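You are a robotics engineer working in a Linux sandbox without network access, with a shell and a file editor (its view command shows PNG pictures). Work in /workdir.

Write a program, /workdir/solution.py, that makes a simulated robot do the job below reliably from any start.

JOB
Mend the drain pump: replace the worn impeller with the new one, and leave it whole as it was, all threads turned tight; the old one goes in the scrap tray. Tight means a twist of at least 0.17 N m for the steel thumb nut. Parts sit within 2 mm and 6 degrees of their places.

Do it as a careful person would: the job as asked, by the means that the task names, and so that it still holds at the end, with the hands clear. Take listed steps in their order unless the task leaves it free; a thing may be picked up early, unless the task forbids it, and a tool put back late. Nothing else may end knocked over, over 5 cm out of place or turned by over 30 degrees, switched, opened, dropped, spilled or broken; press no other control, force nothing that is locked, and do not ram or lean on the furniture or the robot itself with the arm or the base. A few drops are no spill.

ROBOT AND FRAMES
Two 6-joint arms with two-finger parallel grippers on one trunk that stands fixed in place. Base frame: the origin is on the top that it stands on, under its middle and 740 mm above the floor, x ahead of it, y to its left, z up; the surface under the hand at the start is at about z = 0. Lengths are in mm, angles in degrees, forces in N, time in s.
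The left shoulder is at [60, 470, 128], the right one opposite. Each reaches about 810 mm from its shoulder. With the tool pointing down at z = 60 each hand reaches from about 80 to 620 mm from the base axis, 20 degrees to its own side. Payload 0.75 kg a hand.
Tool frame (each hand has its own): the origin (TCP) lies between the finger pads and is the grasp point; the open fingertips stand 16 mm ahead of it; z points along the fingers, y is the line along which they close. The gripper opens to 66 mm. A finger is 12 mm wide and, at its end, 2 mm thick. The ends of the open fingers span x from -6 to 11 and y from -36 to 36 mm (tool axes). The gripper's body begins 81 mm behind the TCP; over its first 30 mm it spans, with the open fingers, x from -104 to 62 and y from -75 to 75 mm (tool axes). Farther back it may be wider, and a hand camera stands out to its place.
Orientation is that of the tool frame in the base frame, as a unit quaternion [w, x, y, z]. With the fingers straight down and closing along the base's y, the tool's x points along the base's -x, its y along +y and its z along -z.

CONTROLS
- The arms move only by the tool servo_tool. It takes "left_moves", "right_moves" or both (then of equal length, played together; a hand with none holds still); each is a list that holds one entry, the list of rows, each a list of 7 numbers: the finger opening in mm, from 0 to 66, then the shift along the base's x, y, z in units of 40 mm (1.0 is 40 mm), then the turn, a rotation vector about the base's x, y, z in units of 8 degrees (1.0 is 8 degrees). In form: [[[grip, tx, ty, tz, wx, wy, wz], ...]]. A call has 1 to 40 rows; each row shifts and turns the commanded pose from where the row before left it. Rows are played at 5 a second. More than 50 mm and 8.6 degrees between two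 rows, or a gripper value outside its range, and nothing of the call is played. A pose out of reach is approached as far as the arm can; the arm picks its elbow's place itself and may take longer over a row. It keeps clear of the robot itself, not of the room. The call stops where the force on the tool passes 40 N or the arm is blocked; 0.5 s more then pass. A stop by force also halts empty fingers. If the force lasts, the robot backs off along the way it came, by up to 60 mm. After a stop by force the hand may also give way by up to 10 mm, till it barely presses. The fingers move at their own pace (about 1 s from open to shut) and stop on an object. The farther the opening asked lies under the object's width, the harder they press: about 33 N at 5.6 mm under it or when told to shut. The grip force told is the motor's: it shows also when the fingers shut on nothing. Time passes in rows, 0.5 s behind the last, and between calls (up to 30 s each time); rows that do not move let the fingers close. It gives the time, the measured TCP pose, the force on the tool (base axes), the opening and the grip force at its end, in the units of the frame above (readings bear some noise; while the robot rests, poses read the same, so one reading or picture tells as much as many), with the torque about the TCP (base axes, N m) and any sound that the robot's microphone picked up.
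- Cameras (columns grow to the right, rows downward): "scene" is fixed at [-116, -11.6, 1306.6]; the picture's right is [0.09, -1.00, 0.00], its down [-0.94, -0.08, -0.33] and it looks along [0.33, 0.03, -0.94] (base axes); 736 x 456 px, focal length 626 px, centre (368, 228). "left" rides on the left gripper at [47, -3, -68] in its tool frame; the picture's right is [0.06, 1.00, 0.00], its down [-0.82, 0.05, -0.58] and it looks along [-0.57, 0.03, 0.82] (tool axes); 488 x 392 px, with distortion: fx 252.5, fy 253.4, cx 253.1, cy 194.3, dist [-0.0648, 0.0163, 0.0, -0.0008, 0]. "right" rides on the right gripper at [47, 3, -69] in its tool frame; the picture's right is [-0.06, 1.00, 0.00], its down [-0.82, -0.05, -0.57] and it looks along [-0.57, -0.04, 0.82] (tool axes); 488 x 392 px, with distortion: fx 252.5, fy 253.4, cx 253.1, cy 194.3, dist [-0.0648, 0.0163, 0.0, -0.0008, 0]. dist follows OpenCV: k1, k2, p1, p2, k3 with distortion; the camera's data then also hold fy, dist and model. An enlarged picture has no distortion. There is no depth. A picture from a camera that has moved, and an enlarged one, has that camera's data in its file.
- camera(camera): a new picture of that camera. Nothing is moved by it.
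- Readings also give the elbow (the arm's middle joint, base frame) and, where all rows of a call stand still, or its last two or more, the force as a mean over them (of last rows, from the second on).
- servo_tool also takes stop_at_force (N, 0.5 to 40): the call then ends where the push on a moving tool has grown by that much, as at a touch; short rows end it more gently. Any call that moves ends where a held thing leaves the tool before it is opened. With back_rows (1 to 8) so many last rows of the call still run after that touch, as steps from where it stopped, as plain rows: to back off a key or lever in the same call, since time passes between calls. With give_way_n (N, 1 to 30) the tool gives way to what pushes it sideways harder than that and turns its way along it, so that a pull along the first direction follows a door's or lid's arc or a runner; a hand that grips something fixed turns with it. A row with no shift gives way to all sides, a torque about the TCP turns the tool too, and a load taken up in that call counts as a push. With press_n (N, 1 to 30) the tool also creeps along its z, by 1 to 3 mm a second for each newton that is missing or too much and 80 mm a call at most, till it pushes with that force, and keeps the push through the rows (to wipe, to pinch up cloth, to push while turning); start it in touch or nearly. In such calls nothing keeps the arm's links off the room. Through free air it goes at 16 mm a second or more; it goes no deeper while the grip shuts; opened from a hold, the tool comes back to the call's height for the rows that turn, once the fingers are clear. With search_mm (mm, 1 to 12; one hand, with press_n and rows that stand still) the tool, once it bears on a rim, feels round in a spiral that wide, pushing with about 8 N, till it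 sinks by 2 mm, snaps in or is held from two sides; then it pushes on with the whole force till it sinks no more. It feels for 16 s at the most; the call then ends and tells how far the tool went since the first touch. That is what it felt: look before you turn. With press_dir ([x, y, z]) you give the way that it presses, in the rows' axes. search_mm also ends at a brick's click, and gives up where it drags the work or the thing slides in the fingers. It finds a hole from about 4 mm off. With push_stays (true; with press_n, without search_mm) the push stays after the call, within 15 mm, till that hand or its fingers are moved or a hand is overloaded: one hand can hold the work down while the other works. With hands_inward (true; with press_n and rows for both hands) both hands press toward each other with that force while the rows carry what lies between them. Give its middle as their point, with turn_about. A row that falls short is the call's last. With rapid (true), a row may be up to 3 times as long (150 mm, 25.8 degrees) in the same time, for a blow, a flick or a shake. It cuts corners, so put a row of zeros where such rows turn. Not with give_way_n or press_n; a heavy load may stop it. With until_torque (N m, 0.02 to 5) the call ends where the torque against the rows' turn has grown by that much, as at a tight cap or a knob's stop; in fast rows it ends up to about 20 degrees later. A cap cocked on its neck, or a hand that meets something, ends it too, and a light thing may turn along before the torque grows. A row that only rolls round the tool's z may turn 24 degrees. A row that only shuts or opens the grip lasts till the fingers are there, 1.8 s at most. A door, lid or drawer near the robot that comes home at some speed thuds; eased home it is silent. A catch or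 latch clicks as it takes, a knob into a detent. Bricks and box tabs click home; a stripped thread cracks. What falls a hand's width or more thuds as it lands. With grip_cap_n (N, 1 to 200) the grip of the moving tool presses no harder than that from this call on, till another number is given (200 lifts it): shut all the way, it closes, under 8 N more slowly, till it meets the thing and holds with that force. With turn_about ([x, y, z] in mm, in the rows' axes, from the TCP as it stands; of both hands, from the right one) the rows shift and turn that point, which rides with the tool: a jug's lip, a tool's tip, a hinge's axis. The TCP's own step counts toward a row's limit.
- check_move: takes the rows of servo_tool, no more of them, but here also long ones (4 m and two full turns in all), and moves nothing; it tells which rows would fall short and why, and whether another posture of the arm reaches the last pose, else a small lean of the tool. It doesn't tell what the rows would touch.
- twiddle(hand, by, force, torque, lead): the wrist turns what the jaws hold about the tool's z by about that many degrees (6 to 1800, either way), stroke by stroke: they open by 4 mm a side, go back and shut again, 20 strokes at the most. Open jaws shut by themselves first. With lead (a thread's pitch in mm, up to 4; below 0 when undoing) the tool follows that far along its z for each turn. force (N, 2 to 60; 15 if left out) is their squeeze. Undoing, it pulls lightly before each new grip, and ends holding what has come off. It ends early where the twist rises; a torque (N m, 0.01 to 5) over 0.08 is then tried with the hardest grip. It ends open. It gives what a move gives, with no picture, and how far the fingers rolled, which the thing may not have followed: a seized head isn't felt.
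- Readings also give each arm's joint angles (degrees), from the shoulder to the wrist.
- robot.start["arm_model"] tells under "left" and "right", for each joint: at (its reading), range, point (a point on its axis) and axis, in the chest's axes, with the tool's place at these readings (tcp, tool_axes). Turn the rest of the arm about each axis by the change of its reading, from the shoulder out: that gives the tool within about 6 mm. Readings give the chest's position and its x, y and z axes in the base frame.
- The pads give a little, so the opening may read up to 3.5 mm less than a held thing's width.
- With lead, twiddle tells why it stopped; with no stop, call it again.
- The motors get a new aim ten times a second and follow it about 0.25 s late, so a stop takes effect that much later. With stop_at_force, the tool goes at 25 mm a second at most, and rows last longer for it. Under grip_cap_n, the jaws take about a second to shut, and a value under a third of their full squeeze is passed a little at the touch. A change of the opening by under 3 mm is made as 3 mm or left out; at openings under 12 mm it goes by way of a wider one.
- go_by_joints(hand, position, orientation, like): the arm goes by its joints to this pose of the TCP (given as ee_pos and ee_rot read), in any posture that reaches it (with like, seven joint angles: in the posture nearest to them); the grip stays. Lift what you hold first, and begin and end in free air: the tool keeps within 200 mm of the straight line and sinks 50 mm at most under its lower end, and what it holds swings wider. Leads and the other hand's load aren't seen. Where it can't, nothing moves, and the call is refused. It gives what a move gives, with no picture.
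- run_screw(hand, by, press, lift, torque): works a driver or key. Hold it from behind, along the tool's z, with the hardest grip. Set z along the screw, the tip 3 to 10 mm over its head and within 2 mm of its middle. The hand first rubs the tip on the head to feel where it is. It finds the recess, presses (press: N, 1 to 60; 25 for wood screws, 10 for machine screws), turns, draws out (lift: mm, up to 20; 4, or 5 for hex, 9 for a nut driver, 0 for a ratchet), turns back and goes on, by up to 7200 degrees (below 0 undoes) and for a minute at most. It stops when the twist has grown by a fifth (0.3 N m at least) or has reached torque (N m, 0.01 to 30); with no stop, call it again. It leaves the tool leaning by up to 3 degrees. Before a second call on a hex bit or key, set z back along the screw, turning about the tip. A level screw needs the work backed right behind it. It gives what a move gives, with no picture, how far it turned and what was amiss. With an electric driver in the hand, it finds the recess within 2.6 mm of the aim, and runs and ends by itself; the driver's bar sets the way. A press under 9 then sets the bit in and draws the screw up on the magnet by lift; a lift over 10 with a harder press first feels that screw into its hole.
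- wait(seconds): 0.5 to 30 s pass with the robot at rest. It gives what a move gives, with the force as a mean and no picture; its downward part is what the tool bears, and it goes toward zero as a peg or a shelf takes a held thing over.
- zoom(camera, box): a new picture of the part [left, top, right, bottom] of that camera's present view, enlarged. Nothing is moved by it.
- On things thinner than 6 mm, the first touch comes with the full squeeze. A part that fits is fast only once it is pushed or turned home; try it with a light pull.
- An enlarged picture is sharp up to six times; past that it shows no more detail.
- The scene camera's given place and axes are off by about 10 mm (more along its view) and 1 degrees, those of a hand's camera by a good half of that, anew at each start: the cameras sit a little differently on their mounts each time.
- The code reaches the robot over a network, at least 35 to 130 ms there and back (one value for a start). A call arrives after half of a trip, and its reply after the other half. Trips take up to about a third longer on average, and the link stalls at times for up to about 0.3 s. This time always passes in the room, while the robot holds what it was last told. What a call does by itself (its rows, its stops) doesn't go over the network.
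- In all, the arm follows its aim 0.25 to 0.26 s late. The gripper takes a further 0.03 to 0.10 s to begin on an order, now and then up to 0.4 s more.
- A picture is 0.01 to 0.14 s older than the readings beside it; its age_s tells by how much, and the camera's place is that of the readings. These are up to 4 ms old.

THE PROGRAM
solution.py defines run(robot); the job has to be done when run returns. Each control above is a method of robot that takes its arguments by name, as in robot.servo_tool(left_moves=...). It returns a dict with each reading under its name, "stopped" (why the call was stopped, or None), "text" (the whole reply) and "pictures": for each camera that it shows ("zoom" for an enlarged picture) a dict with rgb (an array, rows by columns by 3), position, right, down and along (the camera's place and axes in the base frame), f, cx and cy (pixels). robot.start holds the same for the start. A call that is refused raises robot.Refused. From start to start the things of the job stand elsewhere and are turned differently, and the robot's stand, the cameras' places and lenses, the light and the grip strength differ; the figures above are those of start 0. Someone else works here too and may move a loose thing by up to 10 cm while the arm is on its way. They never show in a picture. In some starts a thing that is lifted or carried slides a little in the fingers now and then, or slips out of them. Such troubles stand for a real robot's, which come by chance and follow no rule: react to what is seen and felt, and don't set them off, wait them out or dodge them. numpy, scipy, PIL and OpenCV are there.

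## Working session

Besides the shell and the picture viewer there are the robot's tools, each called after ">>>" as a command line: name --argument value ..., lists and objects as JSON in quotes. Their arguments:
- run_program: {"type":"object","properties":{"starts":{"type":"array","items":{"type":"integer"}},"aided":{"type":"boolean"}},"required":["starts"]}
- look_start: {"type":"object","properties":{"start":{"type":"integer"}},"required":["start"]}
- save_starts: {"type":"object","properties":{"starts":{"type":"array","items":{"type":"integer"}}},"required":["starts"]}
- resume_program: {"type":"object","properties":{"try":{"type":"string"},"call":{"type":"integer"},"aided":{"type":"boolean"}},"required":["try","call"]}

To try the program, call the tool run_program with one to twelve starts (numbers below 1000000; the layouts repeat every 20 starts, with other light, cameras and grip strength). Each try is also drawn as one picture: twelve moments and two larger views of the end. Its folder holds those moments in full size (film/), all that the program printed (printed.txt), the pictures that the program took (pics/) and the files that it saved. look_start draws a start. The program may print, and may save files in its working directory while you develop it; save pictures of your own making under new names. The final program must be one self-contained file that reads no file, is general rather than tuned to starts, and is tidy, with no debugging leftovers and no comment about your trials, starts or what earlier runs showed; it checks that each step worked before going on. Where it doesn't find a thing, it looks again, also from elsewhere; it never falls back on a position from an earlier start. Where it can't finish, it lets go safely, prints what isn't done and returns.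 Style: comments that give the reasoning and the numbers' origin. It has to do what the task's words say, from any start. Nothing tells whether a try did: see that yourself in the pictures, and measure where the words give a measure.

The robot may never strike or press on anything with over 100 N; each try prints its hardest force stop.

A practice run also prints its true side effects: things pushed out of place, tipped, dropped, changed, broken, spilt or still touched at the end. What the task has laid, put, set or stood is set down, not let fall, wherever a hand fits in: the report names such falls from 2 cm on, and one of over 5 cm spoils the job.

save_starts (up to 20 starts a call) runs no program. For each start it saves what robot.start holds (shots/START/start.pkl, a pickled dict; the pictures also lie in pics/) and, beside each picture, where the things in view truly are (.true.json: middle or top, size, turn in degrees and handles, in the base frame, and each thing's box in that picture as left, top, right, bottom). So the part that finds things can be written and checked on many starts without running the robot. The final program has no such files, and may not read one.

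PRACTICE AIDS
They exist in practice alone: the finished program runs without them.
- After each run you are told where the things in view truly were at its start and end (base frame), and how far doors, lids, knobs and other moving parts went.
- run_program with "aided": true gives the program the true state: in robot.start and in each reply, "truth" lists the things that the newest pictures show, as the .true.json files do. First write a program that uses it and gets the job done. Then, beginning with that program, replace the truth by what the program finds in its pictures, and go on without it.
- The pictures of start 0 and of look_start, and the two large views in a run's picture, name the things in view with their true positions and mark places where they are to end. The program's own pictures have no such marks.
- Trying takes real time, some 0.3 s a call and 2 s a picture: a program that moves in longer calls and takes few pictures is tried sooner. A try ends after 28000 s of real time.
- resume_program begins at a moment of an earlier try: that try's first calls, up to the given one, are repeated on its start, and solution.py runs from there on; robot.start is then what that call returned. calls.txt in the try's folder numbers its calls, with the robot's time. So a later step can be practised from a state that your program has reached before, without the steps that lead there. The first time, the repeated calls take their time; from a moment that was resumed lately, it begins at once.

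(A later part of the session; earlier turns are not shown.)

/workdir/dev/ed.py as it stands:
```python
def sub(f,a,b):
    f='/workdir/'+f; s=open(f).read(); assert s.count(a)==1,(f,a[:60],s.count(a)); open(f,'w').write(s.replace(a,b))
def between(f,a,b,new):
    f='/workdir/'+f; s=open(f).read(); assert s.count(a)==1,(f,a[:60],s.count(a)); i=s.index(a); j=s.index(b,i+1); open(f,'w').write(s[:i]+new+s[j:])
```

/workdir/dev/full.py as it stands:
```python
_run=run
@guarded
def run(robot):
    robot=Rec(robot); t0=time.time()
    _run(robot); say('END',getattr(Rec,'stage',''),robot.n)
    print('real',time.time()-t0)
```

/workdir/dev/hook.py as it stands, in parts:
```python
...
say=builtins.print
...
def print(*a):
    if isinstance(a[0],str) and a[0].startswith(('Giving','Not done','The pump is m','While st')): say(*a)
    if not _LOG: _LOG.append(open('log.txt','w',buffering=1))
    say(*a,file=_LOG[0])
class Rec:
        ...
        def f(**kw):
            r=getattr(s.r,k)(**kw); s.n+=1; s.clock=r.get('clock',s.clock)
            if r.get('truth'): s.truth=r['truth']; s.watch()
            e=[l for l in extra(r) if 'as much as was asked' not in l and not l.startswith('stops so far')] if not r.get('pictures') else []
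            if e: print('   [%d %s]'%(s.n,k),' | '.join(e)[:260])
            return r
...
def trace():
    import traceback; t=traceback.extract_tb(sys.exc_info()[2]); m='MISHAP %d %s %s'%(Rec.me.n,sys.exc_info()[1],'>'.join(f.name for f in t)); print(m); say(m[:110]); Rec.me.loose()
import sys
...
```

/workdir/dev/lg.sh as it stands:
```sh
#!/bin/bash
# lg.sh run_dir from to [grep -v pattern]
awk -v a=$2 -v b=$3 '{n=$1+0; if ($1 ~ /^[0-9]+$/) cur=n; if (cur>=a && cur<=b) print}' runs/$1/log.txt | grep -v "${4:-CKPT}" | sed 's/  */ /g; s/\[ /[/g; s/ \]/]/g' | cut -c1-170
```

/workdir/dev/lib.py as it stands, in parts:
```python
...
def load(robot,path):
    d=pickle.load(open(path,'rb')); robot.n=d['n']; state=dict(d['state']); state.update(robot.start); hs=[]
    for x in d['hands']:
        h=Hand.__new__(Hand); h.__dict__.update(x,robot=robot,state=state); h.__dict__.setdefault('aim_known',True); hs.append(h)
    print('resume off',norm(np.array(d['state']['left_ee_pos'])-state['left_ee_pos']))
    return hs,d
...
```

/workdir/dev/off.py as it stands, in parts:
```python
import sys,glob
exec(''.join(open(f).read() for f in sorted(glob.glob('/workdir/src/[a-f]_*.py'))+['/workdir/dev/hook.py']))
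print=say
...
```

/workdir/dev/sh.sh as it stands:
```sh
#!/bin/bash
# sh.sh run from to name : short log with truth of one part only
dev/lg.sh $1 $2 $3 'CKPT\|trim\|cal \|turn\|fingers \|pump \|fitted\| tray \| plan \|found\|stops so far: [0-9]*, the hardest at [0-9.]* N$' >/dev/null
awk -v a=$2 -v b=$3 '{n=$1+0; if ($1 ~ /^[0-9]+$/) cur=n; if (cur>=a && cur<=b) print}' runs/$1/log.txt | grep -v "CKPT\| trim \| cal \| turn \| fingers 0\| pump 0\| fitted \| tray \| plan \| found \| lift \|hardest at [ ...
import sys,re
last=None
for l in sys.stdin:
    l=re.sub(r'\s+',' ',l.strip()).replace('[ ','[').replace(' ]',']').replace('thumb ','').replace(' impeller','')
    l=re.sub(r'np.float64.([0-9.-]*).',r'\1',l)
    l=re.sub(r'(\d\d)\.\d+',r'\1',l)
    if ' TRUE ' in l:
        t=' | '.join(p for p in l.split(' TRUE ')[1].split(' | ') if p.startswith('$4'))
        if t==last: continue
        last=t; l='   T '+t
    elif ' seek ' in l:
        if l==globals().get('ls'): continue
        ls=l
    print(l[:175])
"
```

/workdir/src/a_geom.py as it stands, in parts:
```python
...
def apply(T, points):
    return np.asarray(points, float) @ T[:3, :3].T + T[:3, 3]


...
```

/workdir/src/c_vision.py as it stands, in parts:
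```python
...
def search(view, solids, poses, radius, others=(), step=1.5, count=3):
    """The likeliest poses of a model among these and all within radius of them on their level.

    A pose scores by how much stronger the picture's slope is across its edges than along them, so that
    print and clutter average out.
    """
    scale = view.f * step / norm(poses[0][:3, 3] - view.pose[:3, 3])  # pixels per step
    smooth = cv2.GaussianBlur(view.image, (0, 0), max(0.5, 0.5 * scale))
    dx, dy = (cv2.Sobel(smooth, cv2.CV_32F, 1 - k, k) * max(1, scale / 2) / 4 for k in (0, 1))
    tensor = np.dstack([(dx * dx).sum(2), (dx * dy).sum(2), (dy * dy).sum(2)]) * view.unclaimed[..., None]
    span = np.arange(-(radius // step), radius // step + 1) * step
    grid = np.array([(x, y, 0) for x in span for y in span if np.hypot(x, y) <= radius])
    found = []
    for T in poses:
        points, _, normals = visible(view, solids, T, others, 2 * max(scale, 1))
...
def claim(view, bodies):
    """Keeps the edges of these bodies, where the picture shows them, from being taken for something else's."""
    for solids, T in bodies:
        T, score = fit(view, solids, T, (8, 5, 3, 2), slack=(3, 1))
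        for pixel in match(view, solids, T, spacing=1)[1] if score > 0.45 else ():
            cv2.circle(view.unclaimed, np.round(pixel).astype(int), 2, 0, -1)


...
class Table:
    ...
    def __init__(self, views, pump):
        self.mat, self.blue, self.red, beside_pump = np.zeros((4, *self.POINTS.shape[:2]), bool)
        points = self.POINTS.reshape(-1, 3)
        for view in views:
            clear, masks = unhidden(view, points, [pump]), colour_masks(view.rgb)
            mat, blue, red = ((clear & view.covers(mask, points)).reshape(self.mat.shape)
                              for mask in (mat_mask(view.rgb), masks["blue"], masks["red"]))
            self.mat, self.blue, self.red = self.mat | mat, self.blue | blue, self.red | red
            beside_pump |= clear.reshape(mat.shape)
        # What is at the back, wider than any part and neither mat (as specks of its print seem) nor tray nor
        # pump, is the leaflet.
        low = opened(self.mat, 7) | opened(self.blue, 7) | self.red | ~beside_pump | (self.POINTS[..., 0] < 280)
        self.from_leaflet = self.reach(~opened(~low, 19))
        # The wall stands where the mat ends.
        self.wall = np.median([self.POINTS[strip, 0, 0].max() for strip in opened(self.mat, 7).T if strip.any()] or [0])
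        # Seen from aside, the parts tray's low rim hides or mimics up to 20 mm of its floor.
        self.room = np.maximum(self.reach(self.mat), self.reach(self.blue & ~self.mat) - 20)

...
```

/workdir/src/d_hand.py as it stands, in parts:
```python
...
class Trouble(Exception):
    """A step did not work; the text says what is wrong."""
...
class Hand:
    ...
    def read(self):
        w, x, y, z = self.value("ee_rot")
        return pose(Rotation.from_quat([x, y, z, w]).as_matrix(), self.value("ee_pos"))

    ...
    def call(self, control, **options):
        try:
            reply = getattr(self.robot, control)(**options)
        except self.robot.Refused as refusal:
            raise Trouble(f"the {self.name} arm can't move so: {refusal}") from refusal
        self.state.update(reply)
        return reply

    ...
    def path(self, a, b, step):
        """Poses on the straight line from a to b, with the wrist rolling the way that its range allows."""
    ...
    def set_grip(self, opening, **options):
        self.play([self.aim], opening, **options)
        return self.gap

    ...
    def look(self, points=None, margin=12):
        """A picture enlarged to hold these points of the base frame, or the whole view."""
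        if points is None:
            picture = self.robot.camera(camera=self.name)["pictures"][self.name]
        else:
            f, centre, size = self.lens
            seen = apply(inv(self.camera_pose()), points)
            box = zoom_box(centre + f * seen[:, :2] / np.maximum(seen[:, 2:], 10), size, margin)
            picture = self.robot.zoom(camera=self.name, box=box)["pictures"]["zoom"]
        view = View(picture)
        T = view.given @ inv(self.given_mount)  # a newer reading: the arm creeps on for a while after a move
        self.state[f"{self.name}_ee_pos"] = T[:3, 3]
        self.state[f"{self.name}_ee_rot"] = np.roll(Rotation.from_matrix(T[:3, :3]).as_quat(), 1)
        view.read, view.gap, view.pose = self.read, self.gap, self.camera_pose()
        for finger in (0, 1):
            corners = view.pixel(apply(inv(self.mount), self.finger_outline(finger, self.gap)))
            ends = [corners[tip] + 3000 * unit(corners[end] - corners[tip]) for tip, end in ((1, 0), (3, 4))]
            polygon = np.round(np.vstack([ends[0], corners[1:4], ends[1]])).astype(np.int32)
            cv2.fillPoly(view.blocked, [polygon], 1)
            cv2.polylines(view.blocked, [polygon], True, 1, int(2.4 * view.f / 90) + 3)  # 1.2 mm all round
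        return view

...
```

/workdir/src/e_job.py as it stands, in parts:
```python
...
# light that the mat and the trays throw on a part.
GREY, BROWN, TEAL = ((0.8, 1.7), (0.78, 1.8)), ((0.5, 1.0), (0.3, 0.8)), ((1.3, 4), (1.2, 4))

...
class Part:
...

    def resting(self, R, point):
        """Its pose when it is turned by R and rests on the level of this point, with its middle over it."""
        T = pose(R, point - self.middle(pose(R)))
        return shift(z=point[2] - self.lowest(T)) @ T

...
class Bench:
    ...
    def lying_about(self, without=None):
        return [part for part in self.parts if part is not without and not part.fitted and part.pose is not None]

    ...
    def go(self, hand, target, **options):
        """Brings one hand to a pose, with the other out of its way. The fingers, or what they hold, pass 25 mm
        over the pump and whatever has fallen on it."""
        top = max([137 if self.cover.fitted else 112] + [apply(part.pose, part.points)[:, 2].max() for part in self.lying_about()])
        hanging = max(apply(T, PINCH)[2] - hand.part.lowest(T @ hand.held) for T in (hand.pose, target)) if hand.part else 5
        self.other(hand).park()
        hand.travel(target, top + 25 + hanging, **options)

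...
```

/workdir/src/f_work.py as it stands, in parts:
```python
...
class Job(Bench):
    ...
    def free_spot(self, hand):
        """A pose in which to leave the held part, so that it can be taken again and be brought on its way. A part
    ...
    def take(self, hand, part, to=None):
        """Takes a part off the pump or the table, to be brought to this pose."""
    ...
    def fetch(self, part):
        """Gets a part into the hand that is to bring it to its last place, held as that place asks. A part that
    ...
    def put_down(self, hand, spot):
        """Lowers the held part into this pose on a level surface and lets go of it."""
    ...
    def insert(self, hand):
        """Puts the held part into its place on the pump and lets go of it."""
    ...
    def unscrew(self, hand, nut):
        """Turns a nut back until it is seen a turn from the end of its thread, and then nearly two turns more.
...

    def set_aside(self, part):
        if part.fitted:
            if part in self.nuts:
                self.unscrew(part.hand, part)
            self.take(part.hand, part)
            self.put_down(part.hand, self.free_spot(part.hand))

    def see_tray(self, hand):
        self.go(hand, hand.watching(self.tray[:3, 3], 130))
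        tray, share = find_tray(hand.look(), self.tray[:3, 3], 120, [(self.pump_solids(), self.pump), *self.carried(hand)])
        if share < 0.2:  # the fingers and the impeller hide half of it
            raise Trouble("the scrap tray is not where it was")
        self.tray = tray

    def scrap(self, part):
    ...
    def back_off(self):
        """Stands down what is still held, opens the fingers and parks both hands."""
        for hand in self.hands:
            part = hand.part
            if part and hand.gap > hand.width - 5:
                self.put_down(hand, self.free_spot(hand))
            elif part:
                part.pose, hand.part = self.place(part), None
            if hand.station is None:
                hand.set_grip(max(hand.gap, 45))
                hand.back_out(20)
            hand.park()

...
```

```bash
cd /workdir; grep -h "fitted worn\|fitted new" runs/03[5-9]_start*/log.txt | awk '{print}' | sed 's/  */ /g; s/\[ /[/' | awk '{z=$(NF-1); sub(/\]/,"",z); if (z+0>2.5 || $6<0.66) print}' | cut -c1-100; for s in 2 9 12; do n=$(grep "TOSSED worn" runs/039_start$s/log.txt | awk '{print $NF}'); echo "--- $s"; dev/sh.sh 039_start$s $n $((n+70)) worn | grep -v "seek worn \[[^]]*\]$" | head -8; done; for s in 2 6 9 12 16 19; do n=$(grep "TOSSED cover" runs/039_start$s/log.txt | awk '{print $NF}'); echo "--- $s"; dev/sh.sh 039_start$s $n $((n+50)) cover | grep -v "seek cover \[[^]]*\]$" | grep -v "Looking\|MISHAP" | head -4; done
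```

```text
1935 3930 fitted worn impeller 0.41 [0.02 -0. 2.65] 0.03
1050 1870 fitted worn impeller 0.36 [-0.01 0.01 4.47] 0.02
700 1136 fitted worn impeller 0.46 [0.02 0. 3.48] 0.02
325 483 fitted new impeller 0.62 [0.04 0. -0.58] 0.04
324 489 fitted new impeller 0.38 [-0.01 0. 17.82] 0.04
300 472 fitted new impeller 0.43 [0.01 -0.02 2.43] 0.02
646 1160 fitted worn impeller 0.63 [0.01 0.01 8.46] 0.01
670 1192 fitted worn impeller 0.57 [-0.02 -0.02 8.73] 0.01
694 1226 fitted worn impeller 0.57 [0.01 0. 12.13] 0.02
600 945 fitted worn impeller 0.38 [-0.03 -0.02 3.52] 0.03
446 759 fitted worn impeller 0.4 [-0.02 -0.01 5.76] 0.01
--- 2
   T worn 360 3 99 -105 9
Looking again, as tossed.
610 962 seek worn [364 13 88.] [358 6.74 100] 83 7.93 35 [(10, 30)]
614 971 seek worn [358 6.74 83] [359 5.69 100] 82 8.67 186 [(10, 190), (10, 180), (175, 60), (125, -10), (140, -20)]
614 971 grasp right 0.0 -14 15 132 9.89
617 983 loose worn 0.95 [359 3.52 87] [1.49 -0.37 0.91] 8.76
621 986 loose worn 0.89 [359 3.68 86] [0.2 0.15 -0.54] 8.41
629 993 gripped -0.5
--- 9
   T worn 279 51 100 -8 0
Looking again, as tossed.
451 761 seek worn [274 47 0.] [266 14 14] -0.01 128 9 [(130, 10)]
   T worn 279 51 100 -9 0
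   T worn 279 51 100 -8 0
460 779 seek worn [296 55 88.] [272 53 101] 87 1.3 53 [(0, 50), (25, 30), (130, 20)]
464 789 seek worn [272 53 87] [273 52 101] 87 0.28 180 [(0, 180), (20, 0), (140, -10)]
464 789 grasp right 0.0 7 15 -0.0 7.0
--- 12
   T worn 242 48 82 -29 0
Looking again, as tossed.
452 701 grasp left 0 0 15 0.0 0.0
461 709 gripped -0.4
462 712 pull 0.37 [-0.8 -1.7 -0.4]
463 715 pull 0.06 [0.9 -3.3 -0.7]
464 718 pull 4.38 [1. -3. -1.2]
465 721 pull 5.33 [1.1 -1.2 -2.2]
--- 2
   T cover 164 12 24 -60 0
346 544 seek cover [185 32 0.] [161 12 23] -0.14 0.28 228 [(0, 230), (0, 220)]
350 558 seek cover [161 12 0.] [161 12 24] 0.45 0.15 809 [(0, 810), (0, 800), (20, 60)]
350 558 grasp left 0.0 0 29 87 3.0
--- 6
   T cover 79 159 24 101 0
504 821 seek cover [305 82 88.] [388 80 111] 84 132 224 [(130, 220), (130, 210), (130, 200), (130, 180)]
508 861 seek cover [388 80 84] [407 74 115] 80 126 -250 [(125, -250), (125, -300)]
510 872 seek cover [305 82 112.] [353 30 144] 117 131 300 [(130, 300), (130, 280), (140, 160), (140, 140), (140, 130)]
--- 9
   T cover 302 39 133 -109 3
282 458 seek cover [296 55 88.] [296 40 132] 105 3.0 162 [(5, 160), (5, 150), (140, 50)]
286 492 seek cover [296 40 108] [296 40 132] 104 3.3 290 [(5, 290), (5, 280)]
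286 492 grasp left 0.0 0 29 1.39 0.0
--- 12
   T cover 274 -146 24 -165 0
305 478 seek cover [277 -145 0.] [276 -142 24] 0.06 0.22 405 [(0, 400)]
310 494 seek cover [276 -142 0.12] [274 -143 23] -0.62 0.76 737 [(0, 740), (0, 730), (0, 720), (25, -10), (25, -20)]
310 494 grasp left 0.0 21 29 0.0 21
--- 16
   T cover 356 28 121 -44 31
457 784 seek cover [375 -75 0.] [355 -73 28] 1.01 131 204 [(130, 200), (130, 190), (135, 80)]
472 839 seek cover [429 -38 0.] [442 -20 23] -1.06 107 94 [(110, 90)]
483 878 seek cover [335 15 88.] [355 31 119] 83 31 217 [(30, 220), (30, 210)]
--- 19
   T cover 330 -12 23 -152 109
301 472 seek cover [348 -29 0.] [333 -7.72 23] -0.31 109 310 [(110, 310), (125, 240)]
306 488 seek cover [333 -7.72 0.] [331 -10 22] -0.52 110 824 [(110, 820), (110, 730), (110, 300), (110, 220)]
306 488 grasp right 0.0 133 61 45 43
```

```bash
cd /workdir; python3 - <<'E'
import sys; sys.path.insert(0,'dev')
from ed import *
sub('src/e_job.py','((1.3, 4), (1.2, 4))','((1.45, 4), (1.35, 4))')
sub('src/e_job.py','''        for view in views:
            claim(view, others)
''','''        if part.colour is not TEAL:  # nothing else has that colour, and the strainer's rims may lie over the housing's
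            for view in views:
                claim(view, others)
''')
sub('src/f_work.py','hand.set_grip(max(hand.gap, 45))','hand.set_grip(np.clip(hand.gap, 45, 66))')
sub('src/d_hand.py','''raise Trouble(f"the {self.name} arm can't move so: {refusal}") from refusal''','''raise Trouble(f"{control} is refused for the {self.name} hand: {refusal}") from refusal''')
sub('src/d_hand.py','self.robot.camera(camera=self.name)["pictures"][self.name]','self.call("camera", camera=self.name)["pictures"][self.name]')
sub('src/d_hand.py','self.robot.zoom(camera=self.name, box=box)["pictures"]["zoom"]','self.call("zoom", camera=self.name, box=box)["pictures"]["zoom"]')
sub('src/c_vision.py','''    scale = view.f * step / norm(poses[0]''','''    if not poses:
        return []
    scale = view.f * step / norm(poses[0]''')
sub('src/e_job.py','''    def resting(self, R, point):''','''    def highest(self, T):
        return apply(T, self.points)[:, 2].max()

    def resting(self, R, point):''')
sub('src/e_job.py','''[apply(part.pose, part.points)[:, 2].max() for part in self.lying_about()]''','''[part.highest(part.pose) for part in self.lying_about()]''')
between('src/f_work.py','    def set_aside(self, part):','    def see_tray','''    def set_aside(self, part):
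        """Takes a part off the pump and stands it on the table. One that has slipped out of the fingers is left
        where it is until it is needed, unless it reaches up to the housing, where it is in the way."""
        if part.fitted:
            if part in self.nuts:
                self.unscrew(part.hand, part)
            self.take(part.hand, part)
        elif part.highest(part.pose) > 64:
            self.fetch(part)
        else:
            return
        self.put_down(part.hand, self.free_spot(part.hand))

''')
E
cat > dev/slip.py <<'E'
_play = Hand.play
SL = {'n': 0, 'rng': None}
def play(self, aims, grip=None, **o):
    if SL['rng'] is None: SL['rng'] = np.random.default_rng(int(abs(self.robot.start['left_ee_pos'][0]) * 1000) + int(self.robot.start['pictures']['left']['rgb'].sum()))
    rng = SL['rng']
    if self.part and grip is None and len(aims) and SL['n'] < 4 and rng.random() < (0.06 if len(aims) > 3 else 0.01):
        SL['n'] += 1; k = rng.integers(1, len(aims) + 1); _play(self, aims[:k], **o)
        part, self.part = self.part, None
        print('INJECT', part.name, Rec.me.n, (self.pose @ self.held)[:3, 3])
        _play(self, [self.aim], min(66, self.width + 12)); _play(self, [self.aim], 0); self.part = part
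        raise Trouble('inj ' + part.name)
    return _play(self, aims, grip, **o)
Hand.play = play
E
python3 - <<'E'
s=open('/workdir/dev/hook.py').read()
s=s.replace("'>'.join(f.name for f in t)); print(m); say(m[:110])","'>'.join(f.name for f in t)); print(m); say(m.replace('the ','').replace(' do>','  ').replace('>play>play','').replace('>travel>move','')[:90])")
open('/workdir/dev/hook.py','w').write(s)
E
./b.sh "dev/slip.py dev/full.py"; rm -rf old/src10; cp -r src old/src10; python3 - <<'E'
import pickle
r=pickle.load(open('/workdir/shots/0/start.pkl','rb')); print(r.keys())
E
```

```text
dict_keys(['stopped', 'text', 'clock', 'left_ee_pos', 'left_ee_rot', 'left_ft_force', 'left_ft_torque', 'left_finger_gap', 'left_gripper_force', 'left_joint angles', 'left_elbow', 'right_ee_pos', 'right_ee_rot', 'right_ft_force', 'right_ft_torque', 'right_finger_gap', 'right_gripper_force', 'right_joint angles', 'right_elbow', 'chest position', 'chest axes', 'pictures', 'arm_model'])
```

>>> run_program --starts '[100,101,103,104,105,107,110,111,113,115]' --aided true

```text
start 100: the program ran to its end; ended at 1294 s after 882 calls; force stops 0; side effects: none; picture: runs/040_start100/film.png
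truly, at the start (base frame, mm): pump motor middle [369.0, -5.0, 56.0], turned -48.0 degrees; new impeller middle [316.0, 343.0, 18.0], turned -96.0 degrees; lint strainer middle [366.0, -7.0, 95.0], turned -48.0 degrees; pump cover middle [366.0, -7.0, 113.0], turned -48.0 degrees; steel thumb nut middle [326.0, 38.0, 103.0], turned -48.0 degrees; steel thumb nut middle [406.0, -52.0, 103.0], turned -48.0 degrees; scrap tray top [316.0, -223.0, 4.0], turned -90.0 degrees; scrap tray middle [316.0, -223.0, 18.0], turned -90.0 degrees; pump leaflet middle [587.0, 19.0, 133.0], turned -90.0 degrees; pump parts tray middle [313.0, 404.0, 8.0], turned -96.0 degrees
truly, at the end (base frame, mm): pump motor middle [364.0, -7.0, 56.0], turned -56.0 degrees; new impeller middle [361.0, -9.0, 82.0], turned 71.0 degrees; lint strainer middle [361.0, -9.0, 95.0], turned -54.0 degrees; pump cover middle [360.0, -9.0, 113.0], turned -55.0 degrees; steel thumb nut middle [327.0, 41.0, 103.0], turned 41.0 degrees; steel thumb nut middle [395.0, -58.0, 103.0], turned -52.0 degrees; worn impeller middle [316.0, -229.0, 18.0], turned -62.0 degrees; scrap tray top [316.0, -223.0, 4.0], turned -90.0 degrees; pump parts tray middle [313.0, 404.0, 8.0], turned -96.0 degrees; scrap tray middle [316.0, -223.0, 18.0], turned -90.0 degrees
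MISHAP 221 cover has left fingers  set_aside>take>pull>rise>withdraw
MISHAP 292 inj worn impeller  scrap>fetch>take>pull>spin_to>spin>play
MISHAP 392 inj new impeller  put_on>insert>ease_in>wiggle>play
MISHAP 452 inj new impeller  put_on>insert>ease_in>wiggle>play
MISHAP 455 inj new impeller  recover>back_off>put_down>go>play
MISHAP 500 right hand is stopped: stopped in row 5 (right hand): held thing left tool; com
MISHAP 609 cover has left fingers  put_on>insert>go
The pump is mended.
END (11, 'scrap', 'worn impeller') 882

start 101: the program ran to its end; ended at 1127 s after 780 calls; force stops 0; side effects: none; picture: runs/040_start101/film.png
truly, at the start (base frame, mm): pump motor middle [185.0, -84.0, 56.0], turned -98.0 degrees; new impeller middle [310.0, 265.0, 18.0], turned -90.0 degrees; pump cover middle [182.0, -84.0, 113.0], turned -98.0 degrees; steel thumb nut middle [190.0, -25.0, 103.0], turned -98.0 degrees; steel thumb nut middle [174.0, -143.0, 103.0], turned -98.0 degrees; scrap tray top [298.0, -265.0, 4.0], turned -94.0 degrees; scrap tray middle [298.0, -265.0, 18.0], turned -94.0 degrees; pump parts tray middle [300.0, 325.0, 8.0], turned -90.0 degrees; pump leaflet middle [530.0, -114.0, 133.0], turned -84.0 degrees
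truly, at the end (base frame, mm): pump motor middle [181.0, -96.0, 56.0], turned -102.0 degrees; pump cover middle [177.0, -96.0, 113.0], turned -102.0 degrees; steel thumb nut middle [190.0, -37.0, 103.0], turned -87.0 degrees; steel thumb nut middle [166.0, -154.0, 103.0], turned 146.0 degrees; worn impeller middle [301.0, -265.0, 18.0], turned -130.0 degrees; scrap tray top [298.0, -265.0, 4.0], turned -94.0 degrees; pump parts tray middle [300.0, 325.0, 8.0], turned -90.0 degrees; scrap tray middle [298.0, -265.0, 18.0], turned -94.0 degrees; pump leaflet middle [530.0, -114.0, 133.0], turned -84.0 degrees
MISHAP 288 inj worn impeller  scrap>fetch>take>pull>spin_to>spin>play
MISHAP 296 pump is not where it was  recover>back_off>put_down>see>see_pump
MISHAP 341 inj worn impeller  scrap>put_down>nudge>play
MISHAP 434 inj new impeller  put_on>insert>ease_in>wiggle>play
MISHAP 679 inj thumb nut  screw_on>put_on>insert>line_up>nudge>play
The pump is mended.
END (11, 'scrap', 'worn impeller') 780

start 103: the program ran to its end; ended at 1075 s after 726 calls; force stops 7, the hardest at 49 N; side effects: none; picture: runs/040_start103/film.png
truly, at the start (base frame, mm): pump motor middle [328.0, 104.0, 56.0], turned -115.0 degrees; new impeller middle [329.0, 341.0, 18.0], turned -94.0 degrees; lint strainer middle [324.0, 105.0, 95.0], turned -115.0 degrees; pump cover middle [324.0, 105.0, 113.0], turned -115.0 degrees; steel thumb nut middle [350.0, 160.0, 103.0], turned -115.0 degrees; steel thumb nut middle [299.0, 51.0, 103.0], turned -115.0 degrees; scrap tray top [406.0, -217.0, 4.0], turned -109.0 degrees; scrap tray middle [406.0, -217.0, 18.0], turned -109.0 degrees; pump parts tray middle [324.0, 401.0, 8.0], turned -94.0 degrees; pump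 leaflet middle [606.0, 120.0, 133.0], turned -95.0 degrees
truly, at the end (base frame, mm): pump motor middle [326.0, 101.0, 56.0], turned -117.0 degrees; lint strainer middle [322.0, 102.0, 95.0], turned -116.0 degrees; pump cover middle [322.0, 102.0, 113.0], turned -117.0 degrees; steel thumb nut middle [284.0, 253.0, 10.0], turned -53.0 degrees; steel thumb nut middle [162.0, 146.0, 9.0], turned -19.0 degrees; worn impeller middle [405.0, -217.0, 18.0], turned 158.0 degrees; scrap tray top [406.0, -217.0, 4.0], turned -109.0 degrees; pump parts tray middle [324.0, 402.0, 8.0], turned -94.0 degrees; scrap tray middle [406.0, -217.0, 18.0], turned -109.0 degrees
MISHAP 117 inj thumb nut  set_aside>take>pull>rise>withdraw>play
MISHAP 141 left hand is stopped: stopped in row 6 (left hand): held thing left tool; comma
MISHAP 166 left hand is stopped: stopped in row 6 (left hand): held thing left tool; comma
MISHAP 211 inj thumb nut  set_aside>take>pull>rise>withdraw>play
MISHAP 304 inj thumb nut  set_aside>put_down>nudge>play
MISHAP 387 inj worn impeller  scrap>fetch>take>pull>spin_to>spin>play
MISHAP 523 left hand is stopped: stopped in row 1 (left hand): force on tool passed its li
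MISHAP 554 left hand is stopped: stopped in row 1 (left hand): force on tool passed its li
MISHAP 584 left hand is stopped: stopped in row 1 (left hand): force on tool passed its li
MISHAP 619 left hand is stopped: stopped in row 1 (left hand): force on tool passed its li
MISHAP 653 left hand is stopped: stopped in row 1 (left hand): force on tool passed its li
MISHAP 689 left hand is stopped: stopped in row 1 (left hand): force on tool passed its li
MISHAP 722 left hand is stopped: stopped in row 1 (left hand): force on tool passed its li
Giving up, as the left hand is stopped: stopped in row 1 (left hand): the force on the tool passed its limit at 45 N (the readings are from after the stop); the commanded pose is now the measured one.
Not done: screw the thumb nut tight; screw the thumb nut tight; see that the worn impeller is still in the scrap tray.
END (9, 'screw_on', 'thumb nut') 726

start 104: the program ran to its end; ended at 1052 s after 735 calls; force stops 0; side effects: none; picture: runs/040_start104/film.png
truly, at the start (base frame, mm): pump motor middle [338.0, -33.0, 56.0], turned -42.0 degrees; new impeller middle [345.0, 230.0, 18.0], turned -70.0 degrees; lint strainer middle [336.0, -35.0, 95.0], turned -42.0 degrees; pump cover middle [336.0, -35.0, 113.0], turned -42.0 degrees; steel thumb nut middle [291.0, 5.0, 103.0], turned -42.0 degrees; steel thumb nut middle [381.0, -75.0, 103.0], turned -42.0 degrees; scrap tray top [373.0, -282.0, 4.0], turned -75.0 degrees; scrap tray middle [373.0, -282.0, 18.0], turned -75.0 degrees; pump leaflet middle [612.0, -52.0, 133.0], turned -89.0 degrees; pump parts tray middle [315.0, 283.0, 8.0], turned -70.0 degrees
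truly, at the end (base frame, mm): pump motor middle [316.0, -55.0, 56.0], turned -40.0 degrees; lint strainer middle [313.0, -58.0, 95.0], turned -154.0 degrees; pump cover middle [312.0, -58.0, 113.0], turned -40.0 degrees; steel thumb nut middle [268.0, -19.0, 103.0], turned 1.0 degrees; steel thumb nut middle [360.0, -96.0, 103.0], turned -13.0 degrees; worn impeller middle [374.0, -283.0, 18.0], turned -71.0 degrees; scrap tray top [373.0, -282.0, 4.0], turned -75.0 degrees; scrap tray middle [373.0, -282.0, 18.0], turned -75.0 degrees; pump parts tray middle [315.0, 283.0, 8.0], turned -70.0 degrees
MISHAP 240 inj strainer  set_aside>put_down>go>play
MISHAP 271 inj worn impeller  scrap>fetch>take>pull>spin_to>spin>play
MISHAP 390 inj strainer  put_on>insert>ease_in>wiggle>play
MISHAP 397 inj strainer  recover>back_off>put_down>nudge>play
The pump is mended.
END (11, 'scrap', 'worn impeller') 735

start 105: the program ran to its end; ended at 1167 s after 778 calls; force stops 1, the hardest at 48 N; side effects: none; picture: runs/040_start105/film.png
truly, at the start (base frame, mm): pump motor middle [298.0, -28.0, 56.0], turned -102.0 degrees; new impeller middle [322.0, 297.0, 18.0], turned -93.0 degrees; lint strainer middle [295.0, -27.0, 95.0], turned -102.0 degrees; pump cover middle [295.0, -27.0, 113.0], turned -102.0 degrees; steel thumb nut middle [307.0, 32.0, 103.0], turned -102.0 degrees; steel thumb nut middle [283.0, -86.0, 103.0], turned -102.0 degrees; scrap tray top [338.0, -268.0, 4.0], turned -98.0 degrees; pump leaflet middle [594.0, 105.0, 133.0], turned -92.0 degrees; scrap tray middle [338.0, -268.0, 18.0], turned -98.0 degrees; pump parts tray middle [316.0, 357.0, 8.0], turned -93.0 degrees
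truly, at the end (base frame, mm): pump motor middle [80.0, -167.0, 56.0], turned -149.0 degrees; lint strainer middle [79.0, -164.0, 95.0], turned -145.0 degrees; pump cover middle [80.0, -164.0, 113.0], turned 31.0 degrees; steel thumb nut middle [130.0, -133.0, 103.0], turned 19.0 degrees; steel thumb nut middle [27.0, -195.0, 103.0], turned 32.0 degrees; worn impeller middle [340.0, -268.0, 18.0], turned -125.0 degrees; scrap tray top [338.0, -268.0, 4.0], turned -98.0 degrees; pump parts tray middle [316.0, 357.0, 8.0], turned -93.0 degrees; scrap tray middle [338.0, -268.0, 18.0], turned -98.0 degrees
MISHAP 301 inj new impeller  put_on>insert>ease_in>wiggle>play
MISHAP 329 inj new impeller  put_on>fetch>take>pull>spin_to>spin>play
MISHAP 336 pump is not where it was  recover>back_off>put_down>see>see_pump
MISHAP 381 inj new impeller  put_on>insert>ease_in>wiggle>play
MISHAP 452 inj cover  put_on>insert>ease_in>wiggle>play
MISHAP 453 cover has left fingers  recover>back_off>put_down>go
The pump is mended.
END (11, 'scrap', 'worn impeller') 778

start 107: the program ran to its end; ended at 1356 s after 879 calls; force stops 1, the hardest at 42 N; side effects: none; picture: runs/040_start107/film.png
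truly, at the start (base frame, mm): pump motor middle [379.0, -63.0, 56.0], turned -45.0 degrees; new impeller middle [348.0, 277.0, 18.0], turned -98.0 degrees; lint strainer middle [376.0, -65.0, 95.0], turned -45.0 degrees; pump cover middle [376.0, -65.0, 113.0], turned -45.0 degrees; steel thumb nut middle [334.0, -23.0, 103.0], turned -45.0 degrees; steel thumb nut middle [419.0, -107.0, 103.0], turned -45.0 degrees; scrap tray top [417.0, -267.0, 4.0], turned -100.0 degrees; pump leaflet middle [627.0, 4.0, 133.0], turned -90.0 degrees; scrap tray middle [417.0, -267.0, 18.0], turned -100.0 degrees; pump parts tray middle [346.0, 337.0, 8.0], turned -98.0 degrees
truly, at the end (base frame, mm): pump motor middle [377.0, -64.0, 56.0], turned -45.0 degrees; lint strainer middle [374.0, -66.0, 95.0], turned -48.0 degrees; pump cover middle [374.0, -67.0, 113.0], turned -45.0 degrees; steel thumb nut middle [332.0, -24.0, 103.0], turned 47.0 degrees; steel thumb nut middle [417.0, -109.0, 103.0], turned 9.0 degrees; worn impeller middle [413.0, -269.0, 18.0], turned -68.0 degrees; scrap tray top [417.0, -267.0, 4.0], turned -100.0 degrees; pump parts tray middle [346.0, 337.0, 8.0], turned -98.0 degrees; scrap tray middle [417.0, -267.0, 18.0], turned -100.0 degrees
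MISHAP 203 inj thumb nut  set_aside>take>pull>rise>withdraw>play
MISHAP 232 right hand is stopped: stopped in row 5 (right hand): held thing left tool; com
MISHAP 499 inj cover  put_on>insert>ease_in>wiggle>play
MISHAP 502 inj cover  recover>back_off>put_down>go>play
MISHAP 545 right hand is stopped: stopped in row 11 (right hand): force on tool passed its
The pump is mended.
END (11, 'scrap', 'worn impeller') 879

start 110: the program ran to its end; ended at 1070 s after 754 calls; force stops 0; side effects: none; picture: runs/040_start110/film.png
truly, at the start (base frame, mm): pump motor middle [284.0, -50.0, 56.0], turned -132.0 degrees; new impeller middle [345.0, 240.0, 18.0], turned -101.0 degrees; lint strainer middle [282.0, -47.0, 95.0], turned -132.0 degrees; pump cover middle [282.0, -47.0, 113.0], turned -132.0 degrees; steel thumb nut middle [321.0, -2.0, 103.0], turned -132.0 degrees; steel thumb nut middle [242.0, -92.0, 103.0], turned -132.0 degrees; scrap tray top [356.0, -347.0, 4.0], turned -88.0 degrees; scrap tray middle [356.0, -347.0, 18.0], turned -88.0 degrees; pump leaflet middle [546.0, -95.0, 133.0], turned -90.0 degrees; pump parts tray middle [346.0, 301.0, 8.0], turned -101.0 degrees
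truly, at the end (base frame, mm): pump motor middle [282.0, -65.0, 56.0], turned -137.0 degrees; pump cover middle [280.0, -63.0, 113.0], turned -137.0 degrees; steel thumb nut middle [324.0, -21.0, 103.0], turned -58.0 degrees; steel thumb nut middle [236.0, -103.0, 103.0], turned -36.0 degrees; worn impeller middle [350.0, -347.0, 18.0], turned -171.0 degrees; scrap tray top [356.0, -347.0, 4.0], turned -88.0 degrees; scrap tray middle [356.0, -347.0, 18.0], turned -88.0 degrees; pump parts tray middle [346.0, 301.0, 8.0], turned -101.0 degrees
MISHAP 185 inj thumb nut  set_aside>put_down>go>play
MISHAP 348 inj strainer  put_on>insert>ease_in>wiggle>play
MISHAP 396 inj strainer  put_on>insert>go>play
MISHAP 430 inj strainer  put_on>insert>go>play
The pump is mended.
END (11, 'scrap', 'worn impeller') 754

start 111: the program ran to its end; ended at 1214 s after 868 calls; force stops 0; side effects: none; picture: runs/040_start111/film.png
truly, at the start (base frame, mm): pump motor middle [337.0, 80.0, 56.0], turned -121.0 degrees; new impeller middle [340.0, 340.0, 18.0], turned -79.0 degrees; lint strainer middle [334.0, 82.0, 95.0], turned -121.0 degrees; pump cover middle [334.0, 82.0, 113.0], turned -121.0 degrees; steel thumb nut middle [364.0, 134.0, 103.0], turned -121.0 degrees; steel thumb nut middle [303.0, 31.0, 103.0], turned -121.0 degrees; scrap tray top [344.0, -179.0, 4.0], turned -67.0 degrees; scrap tray middle [344.0, -179.0, 18.0], turned -67.0 degrees; pump parts tray middle [318.0, 397.0, 8.0], turned -79.0 degrees; pump leaflet middle [575.0, -68.0, 133.0], turned -82.0 degrees
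truly, at the end (base frame, mm): pump motor middle [339.0, 91.0, 56.0], turned -118.0 degrees; pump cover middle [335.0, 93.0, 113.0], turned -118.0 degrees; steel thumb nut middle [363.0, 146.0, 103.0], turned -108.0 degrees; steel thumb nut middle [308.0, 40.0, 103.0], turned -19.0 degrees; worn impeller middle [344.0, -176.0, 18.0], turned -172.0 degrees; scrap tray top [344.0, -179.0, 4.0], turned -67.0 degrees; pump parts tray middle [318.0, 397.0, 8.0], turned -79.0 degrees; scrap tray middle [344.0, -179.0, 18.0], turned -67.0 degrees
MISHAP 71 right hand is stopped: stopped in row 11 (left hand): arm was blocked; commanded
MISHAP 86 left hand is stopped: stopped in row 4 (left hand): arm was blocked; commanded p
MISHAP 358 inj worn impeller  scrap>fetch>take>pull>spin_to>spin>play
MISHAP 505 inj cover  put_on>insert>ease_in>wiggle>play
MISHAP 561 inj cover  put_on>insert>ease_in>wiggle>play
MISHAP 606 inj thumb nut  screw_on>put_on>insert>ease_in>wiggle>play
The pump is mended.
END (11, 'scrap', 'worn impeller') 868

start 113: the program ran to its end; ended at 1292 s after 906 calls; force stops 0; side effects: none; picture: runs/040_start113/film.png
truly, at the start (base frame, mm): pump motor middle [224.0, -141.0, 56.0], turned -61.0 degrees; new impeller middle [307.0, 217.0, 18.0], turned -90.0 degrees; pump cover middle [221.0, -143.0, 113.0], turned -61.0 degrees; steel thumb nut middle [192.0, -90.0, 103.0], turned -61.0 degrees; steel thumb nut middle [249.0, -195.0, 103.0], turned -61.0 degrees; scrap tray top [272.0, -342.0, 4.0], turned -88.0 degrees; pump parts tray middle [297.0, 277.0, 8.0], turned -90.0 degrees; scrap tray middle [272.0, -342.0, 18.0], turned -88.0 degrees; pump leaflet middle [509.0, -129.0, 133.0], turned -75.0 degrees
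truly, at the end (base frame, mm): pump motor middle [212.0, -148.0, 56.0], turned -58.0 degrees; pump cover middle [209.0, -151.0, 113.0], turned -58.0 degrees; steel thumb nut middle [177.0, -99.0, 103.0], turned -27.0 degrees; steel thumb nut middle [241.0, -200.0, 103.0], turned -116.0 degrees; worn impeller middle [269.0, -343.0, 18.0], turned -121.0 degrees; scrap tray top [272.0, -342.0, 4.0], turned -88.0 degrees; scrap tray middle [272.0, -342.0, 18.0], turned -88.0 degrees; pump parts tray middle [297.0, 277.0, 8.0], turned -90.0 degrees; pump leaflet middle [509.0, -129.0, 133.0], turned -75.0 degrees
MISHAP 245 inj worn impeller  scrap>fetch>take>pull>rise>withdraw>play
MISHAP 345 inj new impeller  put_on>insert>ease_in>wiggle>play
MISHAP 406 inj new impeller  put_on>insert>ease_in>wiggle>play
MISHAP 504 inj strainer  put_on>insert>ease_in>wiggle>play
MISHAP 569 strainer does not sit right  put_on
The pump is mended.
END (11, 'scrap', 'worn impeller') 906

start 115: the program ran to its end; ended at 1383 s after 1028 calls; force stops 0; side effects: none; picture: runs/040_start115/film.png
truly, at the start (base frame, mm): pump motor middle [402.0, -40.0, 56.0], turned -118.0 degrees; new impeller middle [308.0, 299.0, 18.0], turned -98.0 degrees; lint strainer middle [399.0, -38.0, 95.0], turned -118.0 degrees; pump cover middle [399.0, -38.0, 113.0], turned -118.0 degrees; steel thumb nut middle [427.0, 15.0, 103.0], turned -118.0 degrees; steel thumb nut middle [371.0, -91.0, 103.0], turned -118.0 degrees; scrap tray top [367.0, -261.0, 4.0], turned -58.0 degrees; scrap tray middle [367.0, -261.0, 18.0], turned -58.0 degrees; pump leaflet middle [608.0, 31.0, 133.0], turned -89.0 degrees; pump parts tray middle [307.0, 359.0, 8.0], turned -98.0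 degrees
truly, at the end (base frame, mm): pump motor middle [451.0, -29.0, 56.0], turned -157.0 degrees; lint strainer middle [450.0, -26.0, 95.0], turned -157.0 degrees; pump cover middle [451.0, -25.0, 113.0], turned -158.0 degrees; steel thumb nut middle [505.0, -2.0, 104.0], turned -27.0 degrees; steel thumb nut middle [395.0, -49.0, 103.0], turned -91.0 degrees; worn impeller middle [368.0, -269.0, 18.0], turned -126.0 degrees; scrap tray top [365.0, -267.0, 4.0], turned -57.0 degrees; pump parts tray middle [307.0, 359.0, 8.0], turned -98.0 degrees; scrap tray middle [365.0, -267.0, 18.0], turned -57.0 degrees
MISHAP 213 inj thumb nut  set_aside>take>pull>rise>withdraw>play
MISHAP 245 right hand is stopped: stopped in row 5 (right hand): held thing left tool; com
MISHAP 329 inj cover  set_aside>put_down>go>play
MISHAP 387 inj worn impeller  scrap>fetch>take>pull>spin_to>spin>play
MISHAP 395 pump is not where it was  recover>back_off>put_down>see>see_pump
MISHAP 435 inj worn impeller  scrap>put_down>nudge>play
MISHAP 495 new impeller is not where it was  put_on>fetch>take>reach_for>see
MISHAP 679 fingers miss a thumb nut  screw_on>run_down>take_hold
MISHAP 730 fingers miss a thumb nut  screw_on>run_down>take_hold
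The pump is mended.
END (11, 'scrap', 'worn impeller') 1028
```

```bash
cd /workdir; echo "=== 111"; awk '{n=$1+0; if ($1 ~ /^[0-9]+$/) cur=n; if (cur>=40 && cur<=106) print}' runs/040_start111/log.txt | grep -v " TRUE \| turn \| pump 0\| tray " | cut -c1-230; echo "=== 103";  awk '{n=$1+0; if ($1 ~ /^[0-9]+$/) cur=n; if (cur>=112 && cur<=143) print}' runs/040_start103/log.txt | grep -v " TRUE \| pump 0\| tray " | cut -c1-200
```

```text
=== 111
42 72 plan [ 336. -176.    0.] ['left', 'left', 'left', 'left', 'left', 'left']
CKPT 0 42
=== STAGE 0 find_spare new impeller 42 72
   [43 servo_tool] left hand out of reach, approached as far as the arm can: row 7 (row 7: the arm can't take that pose from this posture; short by 16.0 mm and 5.0 degrees)
45 76 seek new impeller [312. 412.   0.]
   [46 servo_tool] left hand out of reach, approached as far as the arm can: row 2 (row 2: joint 5 at its end (1 is at the shoulder); short by 4.0 mm and 2.0 degrees)
48 79 seek new impeller [324.53  86.41  88.  ]
49 79 seek new impeller [324.53  86.41 112.  ]
50 79 seek new impeller [324.53  86.41   0.  ]
51 79 seek new impeller [324.53  86.41  48.  ]
52 79 seek new impeller [324.53  86.41 132.  ]
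   [53 servo_tool] left hand out of reach, approached as far as the arm can: row 2 (row 2: joint 5 at its end (1 is at the shoulder); short by 34.0 mm and 3.0 degrees)
64 100 seek new impeller [326.34 348.3    0.  ] [328.9  345.66  16.23] 2.03 0.12 116 [(0, 120), (5, 110), (20, 90), (15, 90), (20, 80)]
   [68 servo_tool] left hand out of reach, approached as far as the arm can: row 15 (row 15: joint 4 at its end (1 is at the shoulder); short by 3.0 mm and 6.0 degrees)
69 110 seek new impeller [328.9  345.66   2.08]
69 110 seek new impeller [328.9  345.66   2.08]
   [70 servo_tool] left hand out of reach, approached as far as the arm can: row 4 (row 4: joint 4 at its end (1 is at the shoulder); short by 9.0 mm and 6.0 degrees)
   [71 servo_tool] stopped in row 11 (left hand): the arm was blocked; the commanded pose is now the measured one
MISHAP 71 the right hand is stopped: stopped in row 11 (left hand): the arm was blocked; the commanded pose is now the measured one do>find_spare>find_loose>go>travel>move>play>play
Looking again, as the right hand is stopped: stopped in row 11 (left hand): the arm was blocked; the commanded pose is now the measured one.
77 123 found 0.89 [324.53  86.41  30.  ] [269.71  71.48  -4.9 ] -124.54 4.77
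85 134 plan [ 336. -176.    0.] ['left', 'left', 'left', 'left', 'left', 'left']
   [86 servo_tool] left hand out of reach, approached as far as the arm can: row 3 (row 3: joint 4 at its end (1 is at the shoulder); short by 23.0 mm and 3.0 degrees) | stopped in row 4 (left hand): the arm was blocked; the comma
MISHAP 86 the left hand is stopped: stopped in row 4 (left hand): the arm was blocked; the commanded pose is now the measured one do>recover>find_loose>go>travel>move>play>play
Looking again, as the left hand is stopped: stopped in row 4 (left hand): the arm was blocked; the commanded pose is now the measured one.
   [89 servo_tool] left hand out of reach, approached as far as the arm can: row 2 (row 2: joint 6 at its end (1 is at the shoulder); short by 11.0 mm and 2.0 degrees)
92 148 found 0.96 [269.71  71.48  30.  ] [325.87  87.82   0.59] -120.78 0.1
100 159 plan [ 336. -176.    0.] ['left', 'left', 'left', 'left', 'left', 'left']
103 164 seek new impeller [ 376.1  -106.35    4.  ]
104 164 seek new impeller [ 404.67 -168.73    4.  ]
105 164 seek new impeller [ 420.38 -262.95    0.  ]
106 164 seek new impeller [ 386.71 -277.69    0.  ]
=== 103
113 186 gripped -0.6
114 187 lift 11.02 [ 0.3 -1.  -2.8]
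INJECT thumb nut 115 [343.87 162.76 123.37]
MISHAP 117 inj thumb nut do>set_aside>take>pull>rise>withdraw>play
Looking again, as inj thumb nut.
122 199 found 0.91 [319.94 106.15  29.68] [320.16 107.69  -0.28] -114.03 0.21
130 209 plan [ 402.67 -214.67    0.  ] ['left', 'left', 'left', 'left', 'left', 'left']
132 214 fitted thumb nut 0.93 [-0.22  0.04  6.19] 0.19
132 214 grasp left 0 0 23 0.0 0.0
136 218 trim 1 [-0.4  -1.8  -1.56] [-0.39 -0.19  0.06]
   [141 servo_tool] stopped in row 6 (left hand): the held thing left the tool; the commanded pose is now the measured one
MISHAP 141 the left hand is stopped: stopped in row 6 (left hand): the held thing left the tool; the commanded pose is now the measured one do>set_aside>unscrew>turn>spin>play>play
Looking again, as the left hand is stopped: stopped in row 6 (left hand): the held thing left the tool; the commanded pose is now the measured one.
```

```bash
cd /workdir; grep -h "TRUTH" runs/040_start105/log.txt | cut -c1-150 | head -12; echo; grep -h "TRUTH\|MISHAP" runs/040_start115/log.txt | cut -c1-150; echo; grep -h "TRUTH\|MISHAP" runs/040_start104/log.txt | cut -c1-150;  echo; dev/sh.sh 040_start107 499 550 cover | grep -v "seek cover \[[^]]*\]$" 
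```

```text
453 TRUTH pump motor [ 298.  -28.   56. -102.    0.] -> [  77. -163.   57. -150.    2.]
742 TRUTH pump motor [  77. -163.   57. -150.    2.] -> [  80. -166.   56. -150.    0.]

107 TRUTH pump motor [ 402.  -40.   56. -118.    0.] -> [ 401.  -36.   56. -115.    0.]
138 TRUTH pump motor [ 401.  -36.   56. -115.    0.] -> [ 399.  -32.   56. -113.    0.]
MISHAP 213 inj thumb nut do>set_aside>take>pull>rise>withdraw>play
245 TRUTH pump motor [ 399.  -32.   56. -113.    0.] -> [ 397.  -36.   56. -110.    0.]
MISHAP 245 the right hand is stopped: stopped in row 5 (right hand): the held thing left the tool; the commanded pose is now the measured one do>set_a
MISHAP 329 inj cover do>set_aside>put_down>go>travel>move>play
MISHAP 387 inj worn impeller do>scrap>fetch>take>pull>spin_to>spin>play
MISHAP 395 the pump is not where it was do>recover>back_off>put_down>see>see_pump
MISHAP 435 inj worn impeller do>scrap>put_down>nudge>play
MISHAP 495 the new impeller is not where it was do>put_on>fetch>take>reach_for>see
601 TRUTH scrap tray [ 367. -261.   18.  -58.    0.] -> [ 365. -267.   18.  -57.    0.]
672 TRUTH pump motor [ 397.  -36.   56. -110.    0.] -> [ 409.  -36.   56. -118.    0.]
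675 TRUTH pump motor [ 409.  -36.   56. -118.    0.] -> [ 412.  -32.   56. -122.    0.]
679 TRUTH pump motor [ 412.  -32.   56. -122.    0.] -> [ 413.  -28.   56. -125.    0.]
MISHAP 679 the fingers miss a thumb nut do>screw_on>run_down>take_hold
680 TRUTH pump motor [ 413.  -28.   56. -125.    0.] -> [ 422.  -18.   56. -133.    0.]
718 TRUTH pump leaflet [608.  31. 133. -89.   0.] -> [613.  31. 133. -88.   0.]
725 TRUTH pump motor [ 422.  -18.   56. -133.    0.] -> [ 428.  -19.   56. -138.    0.]
727 TRUTH pump motor [ 428.  -19.   56. -138.    0.] -> [ 440.  -26.   56. -146.    0.]
727 TRUTH pump leaflet [613.  31. 133. -88.   0.] -> [628.  30. 133. -87.   0.]
MISHAP 730 the fingers miss a thumb nut do>screw_on>run_down>take_hold
816 TRUTH pump motor [ 440.  -26.   56. -146.    0.] -> [ 449.  -33.   56. -155.    0.]
816 TRUTH pump leaflet [628.  30. 133. -87.   0.] -> [634.  31. 133. -86.   0.]
907 TRUTH pump motor [ 449.  -33.   56. -155.    0.] -> [ 451.  -29.   56. -156.    0.]

91 TRUTH pump motor [338. -33.  56. -42.   0.] -> [333. -33.  56. -39.   0.]
MISHAP 240 inj strainer do>set_aside>put_down>go>travel>move>play
MISHAP 271 inj worn impeller do>scrap>fetch>take>pull>spin_to>spin>play
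MISHAP 390 inj strainer do>put_on>insert>ease_in>wiggle>play
MISHAP 397 inj strainer do>recover>back_off>put_down>nudge>play
525 TRUTH pump motor [333. -33.  56. -39.   0.] -> [329. -36.  56. -38.   0.]
542 TRUTH pump motor [329. -36.  56. -38.   0.] -> [324. -37.  56. -36.   0.]
570 TRUTH pump motor [324. -37.  56. -36.   0.] -> [320. -38.  56. -33.   0.]
593 TRUTH pump motor [320. -38.  56. -33.   0.] -> [316. -39.  56. -30.   0.]
646 TRUTH pump motor [316. -39.  56. -30.   0.] -> [315. -43.  56. -32.   0.]
666 TRUTH pump motor [315. -43.  56. -32.   0.] -> [316. -49.  56. -36.   0.]
711 TRUTH pump motor [316. -49.  56. -36.   0.] -> [316. -54.  56. -39.   0.]

   T cover 377 -65 113 -45 0
Looking again, as inj cover.
499 704 spot [288. -352. 0.] 0 25 0.3 22 right True
INJECT cover 500 [281 -353. 63]
MISHAP 502 inj cover do>recover>back_off>put_down>go>travel>move>play
   T cover 298 -339 24 -47 0
Looking again, as inj cover.
[518 servo_tool] right hand out of reach, approached as far as the arm can: row 14 (row 14: the arm would meet the robot's body; short by 14 mm and 3.0 degrees)
[522 servo_tool] right hand out of reach, approached as far as the arm can: row 1 (row 1: the arm would meet the robot's body; short by 5.0 mm and 5.0 degrees)
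524 745 seek cover [609 343 0.] [587 316 22] -3.49 5.29 69 [(5, 70)]
[525 servo_tool] right hand out of reach, approached as far as the arm can: row 2 (row 2: the arm would meet the robot's body; short by 34 mm and 4.0 degrees)
532 770 seek cover [373 -72. 88.] [415 -2.73 127] 88 12 108 [(15, 110), (15, 80), (15, 50), (130, 30), (110, 20)]
[533 servo_tool] right hand out of reach, approached as far as the arm can: row 3 (row 3: joint 4 at its end (1 is at the shoulder); short by 7.0 mm and 4.0 degrees)
538 793 seek cover [373 -72. 112.] [430 -134 142] 108 20 208 [(20, 210), (20, 180), (5, 180), (5, 170), (150, 90)]
[539 servo_tool] right hand out of reach, approached as far as the arm can: row 9 (row 9: the arm can't take that pose from this posture; short by 4.0 mm and 2.0 degrees)
544 817 seek cover [373 -72. 0.] [435 -10 28] 0.69 144 91 [(145, 90), (145, 80), (175, 40), (175, 30)]
[545 servo_tool] stopped in row 11 (right hand): the force on the tool passed its limit at 42 N (the readings are from after the stop); the commanded pose is now the measured 
MISHAP 545 the right hand is stopped: stopped in row 11 (right hand): the force on the tool passed its limit at 42 N (the readings are from after the stop); the commanded pose
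Looking again, as the right hand is stopped: stopped in row 11 (right hand): the force on the tool passed its limit at 42 N (the readings are from after the stop); the command
```

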